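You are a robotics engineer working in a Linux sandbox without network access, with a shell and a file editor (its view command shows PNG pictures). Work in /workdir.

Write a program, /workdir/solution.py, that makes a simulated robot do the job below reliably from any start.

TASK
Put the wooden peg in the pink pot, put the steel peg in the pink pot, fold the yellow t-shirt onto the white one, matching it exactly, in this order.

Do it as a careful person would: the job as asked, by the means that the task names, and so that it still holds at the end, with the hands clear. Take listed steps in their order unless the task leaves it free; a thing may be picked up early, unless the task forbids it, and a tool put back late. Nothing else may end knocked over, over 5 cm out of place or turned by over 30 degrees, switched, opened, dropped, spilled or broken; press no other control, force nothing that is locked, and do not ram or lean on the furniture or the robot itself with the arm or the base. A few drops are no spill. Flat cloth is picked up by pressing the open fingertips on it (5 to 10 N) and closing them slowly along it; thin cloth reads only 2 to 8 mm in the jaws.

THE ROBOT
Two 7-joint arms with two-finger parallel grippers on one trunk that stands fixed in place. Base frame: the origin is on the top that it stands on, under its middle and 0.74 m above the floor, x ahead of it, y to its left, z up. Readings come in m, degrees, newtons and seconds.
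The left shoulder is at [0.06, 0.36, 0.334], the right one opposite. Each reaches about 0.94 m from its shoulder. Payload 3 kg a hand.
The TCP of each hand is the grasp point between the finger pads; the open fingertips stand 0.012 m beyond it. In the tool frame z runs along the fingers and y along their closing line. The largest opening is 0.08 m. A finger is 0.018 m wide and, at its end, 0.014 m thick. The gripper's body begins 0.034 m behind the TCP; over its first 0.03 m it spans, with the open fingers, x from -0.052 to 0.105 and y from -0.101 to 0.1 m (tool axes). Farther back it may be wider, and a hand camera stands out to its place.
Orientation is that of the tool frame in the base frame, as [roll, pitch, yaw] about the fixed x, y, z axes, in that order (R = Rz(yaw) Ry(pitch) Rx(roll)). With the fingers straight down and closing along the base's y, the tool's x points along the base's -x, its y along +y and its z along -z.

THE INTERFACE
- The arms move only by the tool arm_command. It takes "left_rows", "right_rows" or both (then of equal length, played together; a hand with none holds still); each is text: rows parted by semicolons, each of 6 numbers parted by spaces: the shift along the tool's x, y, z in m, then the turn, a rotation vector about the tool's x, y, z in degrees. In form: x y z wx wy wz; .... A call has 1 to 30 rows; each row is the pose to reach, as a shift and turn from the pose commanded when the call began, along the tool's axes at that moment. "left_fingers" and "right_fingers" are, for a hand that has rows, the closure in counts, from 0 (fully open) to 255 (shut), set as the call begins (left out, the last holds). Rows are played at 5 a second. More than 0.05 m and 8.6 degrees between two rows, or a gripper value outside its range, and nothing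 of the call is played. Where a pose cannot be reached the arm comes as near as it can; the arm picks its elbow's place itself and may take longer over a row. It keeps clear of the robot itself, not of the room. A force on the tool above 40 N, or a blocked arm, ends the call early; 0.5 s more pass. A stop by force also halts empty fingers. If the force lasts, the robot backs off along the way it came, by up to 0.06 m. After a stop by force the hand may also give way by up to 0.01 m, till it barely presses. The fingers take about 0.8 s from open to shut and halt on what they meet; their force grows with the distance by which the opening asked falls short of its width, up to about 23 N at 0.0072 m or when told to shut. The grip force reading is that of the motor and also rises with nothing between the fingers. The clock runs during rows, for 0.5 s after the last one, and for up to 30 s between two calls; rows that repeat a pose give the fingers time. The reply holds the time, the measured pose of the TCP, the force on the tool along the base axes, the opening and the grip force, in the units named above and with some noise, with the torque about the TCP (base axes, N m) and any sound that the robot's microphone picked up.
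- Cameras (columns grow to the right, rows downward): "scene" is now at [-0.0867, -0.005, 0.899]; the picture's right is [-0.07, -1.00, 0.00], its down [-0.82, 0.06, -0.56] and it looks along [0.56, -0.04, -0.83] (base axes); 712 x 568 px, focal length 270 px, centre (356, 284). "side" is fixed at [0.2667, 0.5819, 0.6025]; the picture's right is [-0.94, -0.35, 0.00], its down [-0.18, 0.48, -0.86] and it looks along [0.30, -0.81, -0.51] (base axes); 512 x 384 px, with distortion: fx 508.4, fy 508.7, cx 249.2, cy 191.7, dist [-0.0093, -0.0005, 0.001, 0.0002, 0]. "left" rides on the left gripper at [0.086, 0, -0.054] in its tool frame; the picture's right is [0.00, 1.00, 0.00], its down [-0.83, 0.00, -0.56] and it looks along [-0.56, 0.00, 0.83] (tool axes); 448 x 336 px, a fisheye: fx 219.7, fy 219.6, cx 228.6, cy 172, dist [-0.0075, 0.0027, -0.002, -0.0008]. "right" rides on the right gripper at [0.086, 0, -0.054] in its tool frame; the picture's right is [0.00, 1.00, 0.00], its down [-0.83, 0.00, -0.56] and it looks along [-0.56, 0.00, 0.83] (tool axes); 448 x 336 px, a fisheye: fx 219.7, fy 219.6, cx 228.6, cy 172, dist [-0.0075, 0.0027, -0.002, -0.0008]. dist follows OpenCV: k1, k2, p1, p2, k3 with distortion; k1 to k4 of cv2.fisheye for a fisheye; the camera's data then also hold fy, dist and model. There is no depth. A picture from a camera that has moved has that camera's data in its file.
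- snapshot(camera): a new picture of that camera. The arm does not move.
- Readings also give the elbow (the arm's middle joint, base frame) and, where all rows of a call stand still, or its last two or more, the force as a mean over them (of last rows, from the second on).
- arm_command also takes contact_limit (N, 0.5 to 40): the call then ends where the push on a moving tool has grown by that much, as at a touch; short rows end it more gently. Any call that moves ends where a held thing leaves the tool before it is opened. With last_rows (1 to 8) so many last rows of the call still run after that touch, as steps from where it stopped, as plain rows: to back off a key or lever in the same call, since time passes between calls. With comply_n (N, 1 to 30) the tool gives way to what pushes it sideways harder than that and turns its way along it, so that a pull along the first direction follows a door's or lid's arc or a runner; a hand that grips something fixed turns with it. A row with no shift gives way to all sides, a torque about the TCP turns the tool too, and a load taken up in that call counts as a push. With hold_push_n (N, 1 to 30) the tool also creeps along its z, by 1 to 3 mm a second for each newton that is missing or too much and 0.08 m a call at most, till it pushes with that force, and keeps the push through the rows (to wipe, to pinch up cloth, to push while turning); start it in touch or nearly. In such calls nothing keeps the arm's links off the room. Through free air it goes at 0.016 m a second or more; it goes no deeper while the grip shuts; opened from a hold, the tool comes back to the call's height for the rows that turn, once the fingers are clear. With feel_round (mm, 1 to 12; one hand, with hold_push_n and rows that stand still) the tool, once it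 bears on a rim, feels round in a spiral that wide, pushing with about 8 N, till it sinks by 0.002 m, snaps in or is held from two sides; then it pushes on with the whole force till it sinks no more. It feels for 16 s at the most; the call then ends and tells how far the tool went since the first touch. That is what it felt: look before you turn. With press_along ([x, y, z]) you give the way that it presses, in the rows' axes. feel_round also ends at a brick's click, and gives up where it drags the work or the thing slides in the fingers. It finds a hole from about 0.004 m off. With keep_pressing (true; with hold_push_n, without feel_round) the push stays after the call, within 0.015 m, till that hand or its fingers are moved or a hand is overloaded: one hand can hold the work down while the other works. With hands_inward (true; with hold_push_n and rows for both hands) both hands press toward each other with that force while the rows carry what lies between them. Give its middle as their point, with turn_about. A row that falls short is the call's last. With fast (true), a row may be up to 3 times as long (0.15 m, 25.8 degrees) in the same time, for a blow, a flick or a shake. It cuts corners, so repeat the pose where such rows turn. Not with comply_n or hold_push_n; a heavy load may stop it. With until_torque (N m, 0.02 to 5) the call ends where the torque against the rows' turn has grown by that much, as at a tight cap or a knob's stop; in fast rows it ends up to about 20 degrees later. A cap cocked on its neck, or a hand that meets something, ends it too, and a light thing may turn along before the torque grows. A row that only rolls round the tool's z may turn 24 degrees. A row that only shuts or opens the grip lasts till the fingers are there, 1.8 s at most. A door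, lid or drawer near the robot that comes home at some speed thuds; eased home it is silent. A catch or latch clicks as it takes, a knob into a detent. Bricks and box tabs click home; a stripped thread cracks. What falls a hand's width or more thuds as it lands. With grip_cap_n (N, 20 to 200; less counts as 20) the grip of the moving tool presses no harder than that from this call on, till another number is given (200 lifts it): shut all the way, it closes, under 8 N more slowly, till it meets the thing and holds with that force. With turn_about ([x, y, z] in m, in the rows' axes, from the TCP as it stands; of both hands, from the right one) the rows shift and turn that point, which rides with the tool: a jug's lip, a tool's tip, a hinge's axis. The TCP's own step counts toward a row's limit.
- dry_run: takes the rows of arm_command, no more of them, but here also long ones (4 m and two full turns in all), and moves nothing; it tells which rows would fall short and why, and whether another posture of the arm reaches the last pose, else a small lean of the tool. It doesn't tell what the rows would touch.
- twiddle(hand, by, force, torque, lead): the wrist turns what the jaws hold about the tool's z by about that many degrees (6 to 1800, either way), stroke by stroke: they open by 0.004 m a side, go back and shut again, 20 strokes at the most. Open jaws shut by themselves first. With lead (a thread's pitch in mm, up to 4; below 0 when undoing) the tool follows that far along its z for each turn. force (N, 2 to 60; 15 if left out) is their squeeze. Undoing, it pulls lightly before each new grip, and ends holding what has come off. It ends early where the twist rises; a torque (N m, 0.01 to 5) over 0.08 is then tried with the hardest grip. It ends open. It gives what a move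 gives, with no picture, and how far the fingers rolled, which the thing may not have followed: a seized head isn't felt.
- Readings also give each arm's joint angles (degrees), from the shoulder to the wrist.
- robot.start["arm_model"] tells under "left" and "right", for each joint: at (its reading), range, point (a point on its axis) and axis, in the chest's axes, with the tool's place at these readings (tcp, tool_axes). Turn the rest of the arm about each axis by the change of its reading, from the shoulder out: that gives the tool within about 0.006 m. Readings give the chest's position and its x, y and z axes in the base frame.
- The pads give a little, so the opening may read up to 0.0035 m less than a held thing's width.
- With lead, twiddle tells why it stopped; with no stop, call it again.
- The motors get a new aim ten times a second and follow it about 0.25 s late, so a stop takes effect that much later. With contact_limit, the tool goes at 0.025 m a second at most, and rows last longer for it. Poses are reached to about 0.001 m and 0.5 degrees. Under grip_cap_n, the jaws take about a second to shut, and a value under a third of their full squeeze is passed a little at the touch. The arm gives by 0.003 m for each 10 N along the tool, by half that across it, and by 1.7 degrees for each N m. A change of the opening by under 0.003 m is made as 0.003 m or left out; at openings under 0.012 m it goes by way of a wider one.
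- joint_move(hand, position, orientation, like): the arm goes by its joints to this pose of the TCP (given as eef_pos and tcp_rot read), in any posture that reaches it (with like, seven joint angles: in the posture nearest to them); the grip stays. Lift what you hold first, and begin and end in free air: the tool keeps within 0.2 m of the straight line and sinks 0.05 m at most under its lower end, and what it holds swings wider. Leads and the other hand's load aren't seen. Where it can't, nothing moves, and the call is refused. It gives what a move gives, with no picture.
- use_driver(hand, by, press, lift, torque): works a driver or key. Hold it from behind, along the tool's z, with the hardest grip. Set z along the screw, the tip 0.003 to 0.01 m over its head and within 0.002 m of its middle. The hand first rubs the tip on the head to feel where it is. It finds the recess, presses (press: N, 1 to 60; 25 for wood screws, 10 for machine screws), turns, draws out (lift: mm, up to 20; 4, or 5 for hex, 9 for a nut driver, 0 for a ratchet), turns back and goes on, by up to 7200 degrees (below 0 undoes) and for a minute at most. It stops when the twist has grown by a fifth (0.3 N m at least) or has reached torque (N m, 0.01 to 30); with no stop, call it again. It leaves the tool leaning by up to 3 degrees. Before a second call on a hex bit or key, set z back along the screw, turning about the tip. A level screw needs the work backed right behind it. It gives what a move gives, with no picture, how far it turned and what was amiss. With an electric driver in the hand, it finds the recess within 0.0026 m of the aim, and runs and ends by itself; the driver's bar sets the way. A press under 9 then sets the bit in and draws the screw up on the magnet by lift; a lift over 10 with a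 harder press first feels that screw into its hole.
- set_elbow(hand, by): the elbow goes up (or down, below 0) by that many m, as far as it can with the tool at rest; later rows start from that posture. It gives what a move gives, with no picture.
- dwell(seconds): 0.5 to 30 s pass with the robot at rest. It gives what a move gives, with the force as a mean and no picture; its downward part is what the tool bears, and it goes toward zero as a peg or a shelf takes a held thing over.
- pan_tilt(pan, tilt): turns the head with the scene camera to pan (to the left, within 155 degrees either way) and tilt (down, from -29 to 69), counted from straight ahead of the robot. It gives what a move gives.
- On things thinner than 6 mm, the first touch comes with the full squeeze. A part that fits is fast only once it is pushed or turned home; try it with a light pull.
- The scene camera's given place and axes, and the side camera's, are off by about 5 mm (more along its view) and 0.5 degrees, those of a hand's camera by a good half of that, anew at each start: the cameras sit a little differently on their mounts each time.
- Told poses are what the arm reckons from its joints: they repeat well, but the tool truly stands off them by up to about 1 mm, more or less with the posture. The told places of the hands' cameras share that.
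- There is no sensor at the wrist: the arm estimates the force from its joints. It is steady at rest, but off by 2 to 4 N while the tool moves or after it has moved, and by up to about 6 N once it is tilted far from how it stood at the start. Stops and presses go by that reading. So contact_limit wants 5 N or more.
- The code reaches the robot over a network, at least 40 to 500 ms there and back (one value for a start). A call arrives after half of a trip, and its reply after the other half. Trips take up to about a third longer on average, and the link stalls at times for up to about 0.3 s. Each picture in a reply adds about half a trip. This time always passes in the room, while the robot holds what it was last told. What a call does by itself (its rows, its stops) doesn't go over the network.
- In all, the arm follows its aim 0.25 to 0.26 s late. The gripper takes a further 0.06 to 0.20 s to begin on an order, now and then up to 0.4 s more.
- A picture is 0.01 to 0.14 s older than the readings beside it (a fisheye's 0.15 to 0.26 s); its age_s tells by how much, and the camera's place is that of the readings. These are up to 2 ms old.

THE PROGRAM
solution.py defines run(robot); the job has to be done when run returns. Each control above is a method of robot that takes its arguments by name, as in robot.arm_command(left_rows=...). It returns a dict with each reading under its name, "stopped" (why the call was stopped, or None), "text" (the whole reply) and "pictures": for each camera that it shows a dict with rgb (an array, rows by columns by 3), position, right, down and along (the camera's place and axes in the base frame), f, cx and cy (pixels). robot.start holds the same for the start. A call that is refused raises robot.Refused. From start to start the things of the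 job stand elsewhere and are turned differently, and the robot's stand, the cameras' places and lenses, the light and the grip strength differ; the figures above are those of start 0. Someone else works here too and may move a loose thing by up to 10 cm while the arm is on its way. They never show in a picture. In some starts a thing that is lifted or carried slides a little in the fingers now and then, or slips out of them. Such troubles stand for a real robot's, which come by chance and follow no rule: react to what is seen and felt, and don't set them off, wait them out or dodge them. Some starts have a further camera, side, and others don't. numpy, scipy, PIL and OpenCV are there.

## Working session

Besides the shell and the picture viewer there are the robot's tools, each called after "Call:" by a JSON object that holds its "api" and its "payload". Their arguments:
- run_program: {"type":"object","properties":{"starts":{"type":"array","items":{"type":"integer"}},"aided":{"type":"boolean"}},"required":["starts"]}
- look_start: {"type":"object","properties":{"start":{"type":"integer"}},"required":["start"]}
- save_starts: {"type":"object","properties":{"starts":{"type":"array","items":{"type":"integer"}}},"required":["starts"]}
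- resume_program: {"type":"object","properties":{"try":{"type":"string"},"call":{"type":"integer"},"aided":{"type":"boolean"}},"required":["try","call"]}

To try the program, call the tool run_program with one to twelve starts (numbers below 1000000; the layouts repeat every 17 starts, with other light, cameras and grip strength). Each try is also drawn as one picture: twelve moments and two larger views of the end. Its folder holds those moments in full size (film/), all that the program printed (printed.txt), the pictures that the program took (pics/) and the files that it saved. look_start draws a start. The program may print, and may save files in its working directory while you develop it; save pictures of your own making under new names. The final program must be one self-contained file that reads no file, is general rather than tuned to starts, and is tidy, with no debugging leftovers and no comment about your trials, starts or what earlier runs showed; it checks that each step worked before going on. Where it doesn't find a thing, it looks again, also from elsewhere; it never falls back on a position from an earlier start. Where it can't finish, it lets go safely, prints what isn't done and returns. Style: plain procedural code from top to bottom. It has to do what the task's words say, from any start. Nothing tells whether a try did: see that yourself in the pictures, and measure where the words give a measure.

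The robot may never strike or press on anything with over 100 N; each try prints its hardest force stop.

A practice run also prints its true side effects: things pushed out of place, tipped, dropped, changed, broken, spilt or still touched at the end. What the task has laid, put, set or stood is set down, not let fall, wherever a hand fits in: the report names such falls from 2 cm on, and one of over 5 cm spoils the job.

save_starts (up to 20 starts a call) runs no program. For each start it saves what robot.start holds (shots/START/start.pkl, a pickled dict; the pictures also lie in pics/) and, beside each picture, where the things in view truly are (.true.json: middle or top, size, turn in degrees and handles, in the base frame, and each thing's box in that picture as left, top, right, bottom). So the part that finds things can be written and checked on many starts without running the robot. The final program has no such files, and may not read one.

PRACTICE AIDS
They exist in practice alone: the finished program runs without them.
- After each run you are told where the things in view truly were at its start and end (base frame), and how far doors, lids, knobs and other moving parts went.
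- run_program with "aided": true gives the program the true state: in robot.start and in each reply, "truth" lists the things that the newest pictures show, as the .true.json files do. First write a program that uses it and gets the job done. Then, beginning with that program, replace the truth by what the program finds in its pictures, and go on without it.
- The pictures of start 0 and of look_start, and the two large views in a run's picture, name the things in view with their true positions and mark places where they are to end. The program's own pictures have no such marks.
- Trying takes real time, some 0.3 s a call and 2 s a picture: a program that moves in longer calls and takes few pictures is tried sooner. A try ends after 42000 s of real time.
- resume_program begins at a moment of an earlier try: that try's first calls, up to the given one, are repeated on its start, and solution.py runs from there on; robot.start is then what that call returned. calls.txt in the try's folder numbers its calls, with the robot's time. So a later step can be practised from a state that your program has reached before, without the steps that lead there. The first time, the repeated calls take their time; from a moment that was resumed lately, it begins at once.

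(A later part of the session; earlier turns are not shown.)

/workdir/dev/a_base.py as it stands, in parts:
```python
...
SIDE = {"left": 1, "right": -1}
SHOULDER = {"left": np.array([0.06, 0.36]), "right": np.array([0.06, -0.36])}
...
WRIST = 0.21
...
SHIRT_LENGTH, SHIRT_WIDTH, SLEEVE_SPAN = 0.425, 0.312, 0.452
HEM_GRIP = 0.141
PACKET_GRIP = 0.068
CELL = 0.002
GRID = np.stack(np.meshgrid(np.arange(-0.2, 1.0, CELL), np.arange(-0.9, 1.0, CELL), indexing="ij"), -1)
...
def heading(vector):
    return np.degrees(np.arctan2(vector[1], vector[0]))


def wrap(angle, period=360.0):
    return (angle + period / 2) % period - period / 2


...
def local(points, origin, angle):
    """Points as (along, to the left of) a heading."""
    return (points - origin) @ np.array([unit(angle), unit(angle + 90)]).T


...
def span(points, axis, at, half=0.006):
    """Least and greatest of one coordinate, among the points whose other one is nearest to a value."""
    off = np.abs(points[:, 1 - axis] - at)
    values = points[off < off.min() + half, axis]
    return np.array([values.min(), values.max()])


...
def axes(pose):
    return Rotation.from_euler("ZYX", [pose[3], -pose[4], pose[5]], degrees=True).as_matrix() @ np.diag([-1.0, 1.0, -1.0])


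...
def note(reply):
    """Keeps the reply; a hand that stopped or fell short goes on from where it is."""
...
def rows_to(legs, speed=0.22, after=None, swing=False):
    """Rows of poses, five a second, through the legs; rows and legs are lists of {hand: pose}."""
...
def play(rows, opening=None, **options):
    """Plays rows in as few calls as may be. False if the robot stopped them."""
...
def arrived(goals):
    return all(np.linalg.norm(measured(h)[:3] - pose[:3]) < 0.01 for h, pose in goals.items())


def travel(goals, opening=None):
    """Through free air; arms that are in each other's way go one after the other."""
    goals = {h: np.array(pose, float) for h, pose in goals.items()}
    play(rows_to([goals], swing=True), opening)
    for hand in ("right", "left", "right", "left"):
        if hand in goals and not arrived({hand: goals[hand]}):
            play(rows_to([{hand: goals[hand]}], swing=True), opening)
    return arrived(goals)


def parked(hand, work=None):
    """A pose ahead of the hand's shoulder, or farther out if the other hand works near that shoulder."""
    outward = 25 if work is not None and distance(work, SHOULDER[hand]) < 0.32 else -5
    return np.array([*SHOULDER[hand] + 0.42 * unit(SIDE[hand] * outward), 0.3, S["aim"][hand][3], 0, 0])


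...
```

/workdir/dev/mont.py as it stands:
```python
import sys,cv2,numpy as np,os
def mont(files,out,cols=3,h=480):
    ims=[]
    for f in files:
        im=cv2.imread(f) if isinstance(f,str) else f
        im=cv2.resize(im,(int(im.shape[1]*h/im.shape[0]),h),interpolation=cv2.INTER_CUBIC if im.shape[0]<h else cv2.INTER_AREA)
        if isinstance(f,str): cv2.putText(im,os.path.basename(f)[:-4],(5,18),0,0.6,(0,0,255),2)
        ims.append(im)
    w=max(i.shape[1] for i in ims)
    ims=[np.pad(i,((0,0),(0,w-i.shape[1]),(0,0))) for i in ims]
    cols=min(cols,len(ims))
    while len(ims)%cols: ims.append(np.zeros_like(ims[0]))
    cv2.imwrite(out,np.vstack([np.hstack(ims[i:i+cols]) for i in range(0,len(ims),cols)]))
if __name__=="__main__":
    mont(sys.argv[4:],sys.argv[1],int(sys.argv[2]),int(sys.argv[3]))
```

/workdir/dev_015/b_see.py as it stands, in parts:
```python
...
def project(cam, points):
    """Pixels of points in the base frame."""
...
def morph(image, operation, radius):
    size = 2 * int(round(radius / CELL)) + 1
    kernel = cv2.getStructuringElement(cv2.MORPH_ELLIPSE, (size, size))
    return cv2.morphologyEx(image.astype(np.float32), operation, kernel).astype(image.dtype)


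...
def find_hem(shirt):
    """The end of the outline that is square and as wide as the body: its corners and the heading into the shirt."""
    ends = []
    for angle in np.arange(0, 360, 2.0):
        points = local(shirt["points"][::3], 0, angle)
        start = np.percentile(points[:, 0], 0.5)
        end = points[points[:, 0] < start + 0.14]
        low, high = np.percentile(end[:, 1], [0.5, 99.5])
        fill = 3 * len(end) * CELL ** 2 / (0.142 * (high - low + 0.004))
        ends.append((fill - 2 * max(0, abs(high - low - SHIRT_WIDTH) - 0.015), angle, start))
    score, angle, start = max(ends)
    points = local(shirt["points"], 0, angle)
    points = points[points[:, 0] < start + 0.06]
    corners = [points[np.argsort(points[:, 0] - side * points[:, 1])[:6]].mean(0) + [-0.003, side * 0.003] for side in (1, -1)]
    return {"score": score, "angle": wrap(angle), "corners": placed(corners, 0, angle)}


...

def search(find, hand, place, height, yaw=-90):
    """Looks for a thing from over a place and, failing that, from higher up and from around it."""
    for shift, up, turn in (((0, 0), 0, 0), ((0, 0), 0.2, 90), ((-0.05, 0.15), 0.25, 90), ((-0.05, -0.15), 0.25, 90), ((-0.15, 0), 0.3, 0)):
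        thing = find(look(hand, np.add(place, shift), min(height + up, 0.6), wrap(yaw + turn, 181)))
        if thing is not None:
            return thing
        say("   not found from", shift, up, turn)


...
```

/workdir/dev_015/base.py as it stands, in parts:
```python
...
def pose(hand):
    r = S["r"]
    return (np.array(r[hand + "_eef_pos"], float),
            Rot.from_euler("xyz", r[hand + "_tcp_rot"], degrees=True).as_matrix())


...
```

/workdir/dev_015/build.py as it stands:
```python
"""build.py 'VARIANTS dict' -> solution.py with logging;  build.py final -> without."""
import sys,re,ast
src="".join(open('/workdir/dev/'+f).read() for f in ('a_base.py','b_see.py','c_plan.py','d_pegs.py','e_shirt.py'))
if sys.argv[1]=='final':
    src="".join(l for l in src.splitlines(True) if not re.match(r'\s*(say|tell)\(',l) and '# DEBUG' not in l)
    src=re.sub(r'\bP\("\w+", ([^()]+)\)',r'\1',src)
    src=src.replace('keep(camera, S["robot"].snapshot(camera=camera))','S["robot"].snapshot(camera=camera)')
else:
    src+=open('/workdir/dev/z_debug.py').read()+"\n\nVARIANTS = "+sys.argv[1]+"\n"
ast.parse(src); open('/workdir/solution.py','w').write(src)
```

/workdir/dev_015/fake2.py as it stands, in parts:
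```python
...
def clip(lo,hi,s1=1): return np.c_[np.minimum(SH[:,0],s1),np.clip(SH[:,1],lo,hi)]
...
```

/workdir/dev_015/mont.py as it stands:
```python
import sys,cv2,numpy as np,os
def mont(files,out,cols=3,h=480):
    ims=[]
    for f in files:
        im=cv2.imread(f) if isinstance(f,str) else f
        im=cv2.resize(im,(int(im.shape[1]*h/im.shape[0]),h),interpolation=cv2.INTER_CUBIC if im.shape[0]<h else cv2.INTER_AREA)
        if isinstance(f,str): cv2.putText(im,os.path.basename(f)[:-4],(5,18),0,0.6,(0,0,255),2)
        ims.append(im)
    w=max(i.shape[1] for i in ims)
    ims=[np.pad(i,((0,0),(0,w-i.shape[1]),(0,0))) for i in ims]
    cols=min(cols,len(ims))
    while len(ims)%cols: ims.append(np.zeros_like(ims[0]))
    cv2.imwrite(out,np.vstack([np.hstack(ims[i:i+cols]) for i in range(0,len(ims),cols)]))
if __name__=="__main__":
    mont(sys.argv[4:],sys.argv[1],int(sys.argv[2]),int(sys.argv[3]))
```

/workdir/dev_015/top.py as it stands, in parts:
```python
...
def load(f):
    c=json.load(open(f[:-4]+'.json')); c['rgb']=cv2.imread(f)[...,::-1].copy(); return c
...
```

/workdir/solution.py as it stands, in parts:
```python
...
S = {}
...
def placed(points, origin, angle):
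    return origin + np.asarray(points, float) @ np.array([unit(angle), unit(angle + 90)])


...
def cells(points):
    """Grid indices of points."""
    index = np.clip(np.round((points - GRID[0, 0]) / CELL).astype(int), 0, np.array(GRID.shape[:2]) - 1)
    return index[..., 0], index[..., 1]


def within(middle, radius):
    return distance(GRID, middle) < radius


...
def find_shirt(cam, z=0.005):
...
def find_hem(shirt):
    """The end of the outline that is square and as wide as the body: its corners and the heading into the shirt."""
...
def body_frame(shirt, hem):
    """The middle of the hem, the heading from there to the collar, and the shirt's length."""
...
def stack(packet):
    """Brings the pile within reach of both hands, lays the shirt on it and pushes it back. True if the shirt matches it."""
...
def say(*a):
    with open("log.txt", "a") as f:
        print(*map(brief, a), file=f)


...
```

View /workdir/v/m.png

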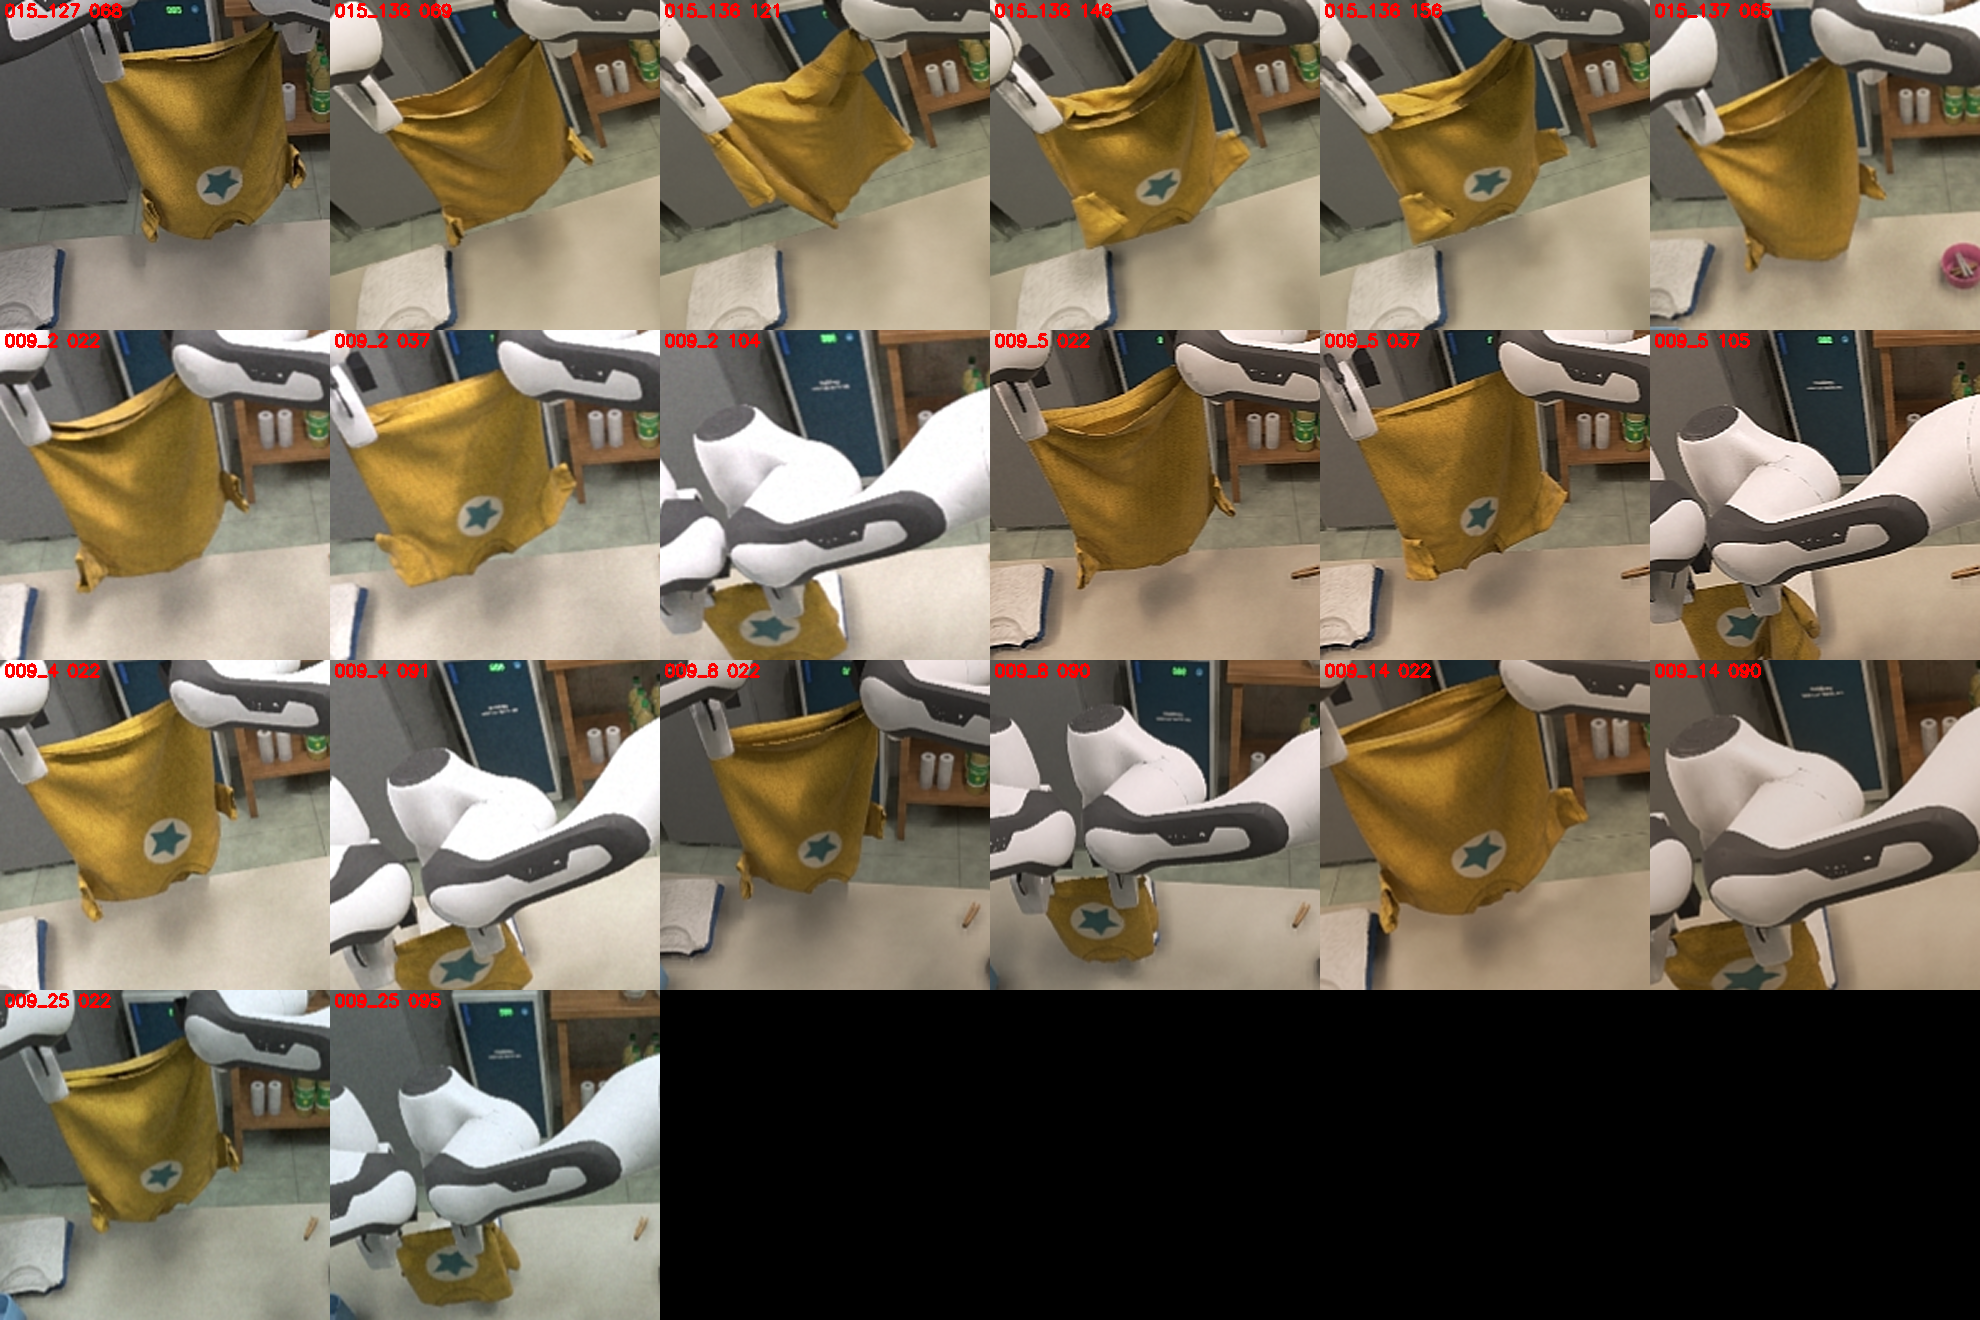

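```bash
cd /workdir; for r in 133 136 134; do grep -n -B2 -A3 "passed its limit" runs/015_start$r/log.txt | cut -c1-215 | head -24; echo ======; done
```

```text
38-   side -1 [-0.015 0.144] [0.339 0.209]
39-[pressed] t=130.9 real=1210 | l 0.663 -0.008 0.015 -134 -0 0 F[-1.0, 0.6, 5.5] w0.0383 | r 0.369 -0.213 0.015 45 -0 0 F[0.3, -0.2, 3.2] w0.0378
40:   resync left [0.000 -0.000 0.0040 0.149 -0.100 -0.100] stopped in row 4 (right hand): the force on the tool passed its limit at 55 N (the readings are from after the stop); the commanded pose is now the measure
41:   resync right [0.000 0.0010 0.0040 -0.151 0.100 0.100] stopped in row 4 (right hand): the force on the tool passed its limit at 55 N (the readings are from after the stop); the commanded pose is now the measure
42-[shut] t=134.5 real=1275 | l 0.652 0.003 0.015 -134 -0 0 F[0.6, -0.4, 0.9] w0.0030 | r 0.359 -0.203 0.015 46 -0 -0 F[0.4, 0.8, 3.7] w0.0000
43-[pressed] t=138.4 real=1356 | l 0.652 0.003 0.015 -134 -0 0 F[0.8, -0.5, 0.5] w0.0030 | r 0.364 -0.209 0.015 46 -0 0 F[-1.2, 0.0, 6.2] w0.0440
44-[shut] t=139.8 real=1383 | l 0.652 0.003 0.015 -134 -0 0 F[0.5, -0.6, 1.0] w0.0030 | r 0.352 -0.197 0.015 46 -0 -0 F[1.2, -1.0, 9.5] w0.0024
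======
89-   place [0.270 -0.050] 27 cost 0.0097
90-[pressed] t=253.2 real=2415 | l 0.186 0.073 0.015 -60 0 0 F[-2.5, -1.7, 6.7] w0.0356 | r 0.329 -0.173 0.015 120 0 -0 F[-1.1, 1.4, 8.1] w0.0353
91:   resync left [0.000 -0.000 0.0030 0.075 0.200 0.100] stopped in row 4 (right hand): the force on the tool passed its limit at 54 N (the readings are from after the stop); the commanded pose is now the measured 
92:   resync right [0.0020 0.0010 0.005 -0.125 0.200 -0.500] stopped in row 4 (right hand): the force on the tool passed its limit at 54 N (the readings are from after the stop); the commanded pose is now the measur
93-[shut] t=256.4 real=2476 | l 0.198 0.080 0.015 -60 0 0 F[-1.5, 0.5, 3.5] w0.0023 | r 0.342 -0.165 0.016 120 0 -1 F[1.2, 0.6, 2.3] w0.0023
94-[carried] t=261.7 real=2561 | l 0.581 0.266 0.479 -63 -0 10 F[-3.1, -1.2, 0.2] w0.0023 | r 0.708 0.013 0.477 117 1 -27 F[0.5, 2.3, 0.8] w0.0023
95-#24   print pixels 57
======
4-#6   in pot? wooden False {middle:[0.082 -0.099] covered:0.000} 0.000 {centre:[0.129 -0.178 0.008] yaw:37 tilt:0}
5-#7#8#9   hover wooden {middle:[0.128 -0.182] angle:36 score:0.064} {middle:[0.130 -0.176] angle:36 score:0.053} {centre:[0.129 -0.178 0.008] yaw:37 tilt:0}
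6:   resync left [-0.000 0.000 0.0010 0.000 0.011 -0.013] stopped in row 1 (left hand): the force on the tool passed its limit at 40 N (the readings are from after the stop); the commanded pose is now the measured o
7-[peg shut] t=47.8 real=141 | l 0.128 -0.182 0.019 -144 3 2 F[-0.5, 0.8, 1.2] w0.0500 | r 0.441 -0.537 0.300 0 -0 -0 F[0.4, -0.7, -1.3] w0.0800
8-#10   in pot? wooden False {middle:[0.077 -0.081] covered:0.000} 0.000 {centre:[0.129 -0.178 0.008] yaw:37 tilt:0}
9-#11#12   hover wooden {middle:[0.128 -0.182] angle:36 score:0.067} {middle:[0.130 -0.176] angle:36 score:0.054} {centre:[0.129 -0.178 0.008] yaw:37 tilt:0}
--
23-   place [0.470 0.030] -40 cost 0.0093
24-[pressed] t=140.9 real=505 | l 0.373 0.196 0.015 -105 0 -0 F[-2.5, 1.1, 6.0] w0.0499 | r 0.322 0.008 0.017 76 0 -0 F[-1.1, 0.5, 8.7] w0.0500
25:   resync left [0.0030 -0.0030 0.0040 -0.419 0.100 -0.200] stopped in row 1 (left hand): the force on the tool passed its limit at 59 N (the readings are from after the stop); the commanded pose is now the measur
26:   resync right [0.0020 0.0010 0.005 -0.419 0.500 -0.800] stopped in row 1 (left hand): the force on the tool passed its limit at 59 N (the readings are from after the stop); the commanded pose is now the measure
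27-[shut] t=143.7 real=615 | l 0.373 0.196 0.016 -105 0 -0 F[-3.3, 0.7, 5.8] w0.0040 | r 0.322 0.009 0.017 75 0 -1 F[0.4, -2.0, 3.0] w0.0043
28-[carried] t=150.2 real=810 | l 0.601 0.187 0.033 -130 0 0 F[-1.7, -0.3, 0.0] w0.0039 | r 0.338 -0.127 0.035 50 -0 0 F[-1.0, 1.2, 1.1] w0.0041
29-#20see: area 0.0784 print 0.0000 {centre:[0.421 0.049 0.010] top_z:0.040 own_corners:[[0.218 0.058 0.005] [0.417 0.266 0.0020] [0.616 0.174 0.009] [0.346 -0.127 0.027]] lies_open:0.560 neck:[0.402 0.081 0.006]}
--
41-   side 1 [0.024 0.156] [0.359 0.173]
42-[pressed] t=189.0 real=1234 | l 0.117 0.062 0.015 -124 0 1 F[0.0, 2.5, 8.0] w0.0382 | r 0.292 0.349 0.015 236 0 0 F[0.8, -2.4, 8.3] w0.0382
43:   resync left [-0.0020 0.000 0.005 0.063 -0.000 0.400] stopped in row 4 (left hand): the force on the tool passed its limit at 49 N (the readings are from after the stop); the commanded pose is now the measured 
44:   resync right [-0.0030 0.0020 0.0030 0.063 0.200 -0.300] stopped in row 4 (left hand): the force on the tool passed its limit at 49 N (the readings are from after the stop); the commanded pose is now the measur
45-[shut] t=191.9 real=1285 | l 0.128 0.053 0.016 -124 -0 0 F[-0.6, 0.7, 3.9] w0.0021 | r 0.303 0.342 0.015 236 0 -0 F[-1.0, -1.9, 0.4] w0.0019
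46-[carried] t=194.7 real=1341 | l 0.214 -0.005 0.022 -125 -0 -0 F[-0.7, 1.4, 2.9] w0.0021 | r 0.408 0.269 0.023 236 -0 0 F[0.1, -1.2, 2.6] w0.0019
47-#23see: area 0.1124 print 0.0000 {centre:[0.378 0.125 0.006] top_z:0.043 own_corners:[[0.344 -0.131 0.007] [0.204 -0.015 0.014] [0.366 0.260 0.032] [0.555 0.086 0.0030]] lies_open:0.760 neck:[0.480 0.291 0.0030]}
--
50-   side -1 [0.008 0.150] [0.359 0.182]
======
```

```bash
cd /workdir; cat > dev/t13.py <<'E'
import sys,pickle; sys.path[:0]=['/workdir','/workdir/dev']
import solution as M
from solution import *
from mont import mont
M.S['near']=M.within(np.array([0.3,0]),0.65)
L=pickle.load(open('/workdir/dev/looks.pkl','rb'))
ims=[];acc=[]
s,t=np.meshgrid(np.arange(0.48,-0.04,-0.002),np.arange(0.27,-0.27,-0.002),indexing='ij')
for name,c,a in L:
    if a<0.12: continue
    sh=find_shirt(c); hem=find_hem(sh); o,ang,ln=body_frame(sh,hem)
    P2=placed(np.dstack([s,t]),o,ang); m=sh['mask'][cells(P2)]
    good=name[:6] in('006_14','006_25','006_4#','006_8#','007_25','008_4#','009_14','009_25','009_4#','009_8#') or name[:7] in ('015_127','015_139')
    if good: acc.append(m)
mean=np.mean(acc,0); print(len(acc))
for k in range(0,len(s),5):
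    row=mean[k]>0.5
    if row.any(): print('%.3f'%s[k,0],'%.3f %.3f'%(t[k][row].max(),t[k][row].min()), '' if row[135] else 'gap %.3f'%np.abs(t[k][row]).min())
cv2.imwrite('/workdir/v/m.png',cv2.resize((mean*255).astype(np.uint8),None,fx=2,fy=2))
E
python3 dev/t13.py
```

```text
12
0.430 0.056 -0.048 gap 0.044
0.420 0.072 -0.062 
0.410 0.102 -0.092 
0.400 0.126 -0.118 
0.390 0.146 -0.144 
0.380 0.166 -0.160 
0.370 0.174 -0.170 
0.360 0.180 -0.178 
0.350 0.184 -0.182 
0.340 0.186 -0.188 
0.330 0.190 -0.196 
0.320 0.192 -0.198 
0.310 0.192 -0.202 
0.300 0.192 -0.202 
0.290 0.190 -0.204 
0.280 0.192 -0.202 
0.270 0.184 -0.202 
0.260 0.162 -0.200 
0.250 0.160 -0.164 
0.240 0.158 -0.164 
0.230 0.158 -0.164 
0.220 0.158 -0.164 
0.210 0.158 -0.162 
0.200 0.158 -0.162 
0.190 0.158 -0.162 
0.180 0.160 -0.162 
0.170 0.160 -0.162 
0.160 0.160 -0.162 
0.150 0.158 -0.162 
0.140 0.158 -0.162 
0.130 0.160 -0.160 
0.120 0.160 -0.160 
0.110 0.160 -0.160 
0.100 0.160 -0.160 
0.090 0.160 -0.158 
0.080 0.160 -0.158 
0.070 0.160 -0.160 
0.060 0.160 -0.158 
0.050 0.160 -0.158 
0.040 0.160 -0.156 
0.030 0.160 -0.156 
0.020 0.160 -0.154 
0.010 0.156 -0.152 
-0.000 0.064 -0.154 
```

View /workdir/v/m.png

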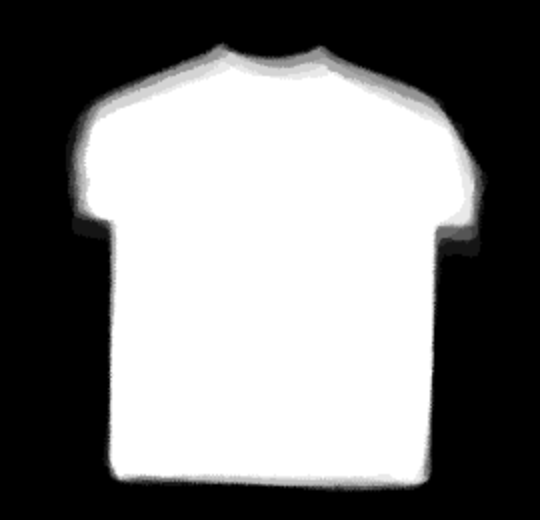

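```bash
cd /workdir; python3 - <<'E'
s=open('dev/a_base.py').read()
a=s.index("def travel(goals"); b=s.index("def parked(")
s=s[:a]+'''def unwind(hand, pose):
    """Goes to a pose by the joints, into the plain posture that has the elbow over the line from shoulder to wrist."""
    wrist = (pose[:3] - WRIST * axes(pose)[:, 2])[:2] - SHOULDER[hand]
    upper, elbow, lower = (np.interp(np.linalg.norm(wrist), [0.33, 0.76], ends) for ends in ((-12, 50), (166, 75), (27, 60)))
    like = [-SIDE[hand] * heading(wrist), upper, 0, elbow, 0, lower, np.clip(SIDE[hand] * (pose[3] - heading(wrist)), -205, 115)]
    turn = Rotation.from_matrix(axes(pose)).as_euler("xyz", degrees=True)
    try:
        reply = S["robot"].joint_move(hand=hand, position=pose[:3].tolist(), orientation=turn.tolist(), like=np.array(like).tolist())
    except S["robot"].Refused:
        say("   refused", hand, pose, __import__("sys").exc_info()[1])
        return
    say("   unwind", hand, S["reply"][hand + "_joint angles"], reply[hand + "_joint angles"])
    S["aim"][hand], S["moving"] = pose, [hand]
    note(reply)


def travel(goals, opening=None):
    """Through free air. Arms that are in each other's way go in turn; high up, an elbow that swung aside is set straight."""
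    goals = {h: np.array(pose, float) for h, pose in goals.items()}
    play(rows_to([goals], swing=True), opening)
    for again in (False, True):
        for hand in sorted(goals, key=SIDE.get):
            there = arrived({hand: goals[hand]})
            if min(goals[hand][2], S["aim"][hand][2]) > 0.165 and (not there or not again and abs(S["reply"][hand + "_joint angles"][2]) > 32):
                unwind(hand, goals[hand])
            if not arrived({hand: goals[hand]}):
                play(rows_to([{hand: goals[hand]}], swing=True), opening)
    return arrived(goals)


'''+s[b:]
s=s.replace('''HEM_GRIP = 0.141''','''SHIRT_OUTLINE = [(0, 0.159), (0.255, 0.161), (0.26, 0.195), (0.32, 0.196), (0.378, 0.167), (0.43, 0.05), (0.417, 0)]
HEM_GRIP = 0.141''')
open('dev/a_base.py','w').write(s)

s=open('dev/b_see.py').read()
a=s.index("    score, angle, start = max(ends)"); b=s.index("def search(")
s=s[:a]+'''    score, angle, _ = max(ends)
    for _ in range(2):
        points = local(shirt["points"], 0, angle)
        corners = placed([points[np.argsort(points[:, 0] - 0.8 * side * points[:, 1])[:6]].mean(0) + [-0.003, side * 0.003] for side in (1, -1)], 0, angle)
        angle += np.clip(wrap(heading(corners[0] - corners[1]) - 90 - angle), -12, 12)
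    return {"score": score, "angle": wrap(angle), "corners": corners}


def body_frame(shirt, hem):
    """The middle of the hem, the heading from there to the collar, and the shirt's length."""
    origin, angle = hem["corners"].mean(0), hem["angle"]
    for weight in (0, 4):
        points = local(shirt["points"], origin, angle)
        centre = points[np.abs(points[:, 1]) < max(0.085, np.abs(points[:, 1]).min() + 0.01)]
        length = np.percentile(centre[:, 0], 99.9)
        neck = (length, np.percentile(centre[centre[:, 0] > length - 0.022, 1], [2, 98]).mean())
        slope, offset = np.polyfit(*np.transpose([(s, span(points, 1, s).mean()) for s in np.arange(0.04, 0.23, 0.02)] + [neck] * weight), 1)
        origin, angle = placed([0, offset], origin, angle), angle + np.degrees(np.arctan(slope))
    return origin, angle, length


def flaws(shirt, origin, angle, length):
    """The areas by which the shirt's body and its shoulders differ clearly from those of one lying flat."""
    half = np.array(SHIRT_OUTLINE) * [np.clip(length / SHIRT_LENGTH, 0.95, 1.03), 1]
    flat = np.zeros(GRID.shape[:2], np.uint8)
    cv2.fillPoly(flat, [np.stack(cells(placed(np.vstack([half, half[::-1] * [1, -1]]), origin, angle))[::-1], -1).astype(np.int32)], 1)
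    wrong = morph(flat > 0, cv2.MORPH_ERODE, 0.008) & ~shirt["mask"] | shirt["mask"] & ~morph(flat > 0, cv2.MORPH_DILATE, 0.008)
    along, across = np.abs(local(GRID[wrong], origin, angle)).T
    return [part.sum() * CELL ** 2 for part in (along < 0.22, (along > 0.3) & (across < 0.15), (along > 0.22) & (across > 0.15))]


'''+s[b:]
open('dev/b_see.py','w').write(s)
E
python3 dev/build.py '{}'
cat > dev/t14.py <<'E'
import sys,pickle; sys.path[:0]=['/workdir','/workdir/dev']
import solution as M
from solution import *
from mont import mont
M.S['near']=M.within(np.array([0.3,0]),0.65)
L=pickle.load(open('/workdir/dev/looks.pkl','rb'))
lo,hi=float(sys.argv[1]),float(sys.argv[2]); ims=[]
for name,c,a in L:
    if not lo<a<hi or len(sys.argv)>3 and not name.startswith(tuple(sys.argv[3:])): continue
    sh=find_shirt(c); hem=find_hem(sh); o,ang,ln=body_frame(sh,hem)
    if hem['score']<0.85: continue
    fl=np.array(flaws(sh,o,ang,ln))*1e4
    s,t=np.meshgrid(np.linspace(0.48,-0.06,240),np.linspace(0.27,-0.27,240),indexing='ij')
    P3=np.dstack([placed(np.dstack([s,t]),o,ang),np.full(s.shape,0.005)])
    u,v=cv2.split(project(c,P3).astype(np.float32)); im=cv2.remap(c['rgb'],u,v,cv2.INTER_CUBIC)[...,::-1].copy()
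    px=lambda q:(int((0.27-q[1])/0.54*240),int((0.48-q[0])/0.54*240))
    h=np.array(SHIRT_OUTLINE); cv2.polylines(im,[np.array([px(q) for q in np.vstack([h,h[::-1]*[1,-1]])])],True,(255,0,0),1)
    for q in hem['corners']: cv2.circle(im,px(local(q,o,ang)),3,(0,0,255),-1)
    cv2.putText(im,'%s %.3f %.2f'%(name,a,hem['score']),(2,12),0,0.42,(0,0,255),1); cv2.putText(im,'L%.3f %.0f %.0f %.0f a%.0f'%(ln,*fl,ang),(2,234),0,0.5,(0,0,255),1); ims.append(im)
print(len(ims)); mont(ims,'/workdir/v/m.png',8,240)
E
python3 dev/t14.py 0.12 0.2
```

```text
32
```

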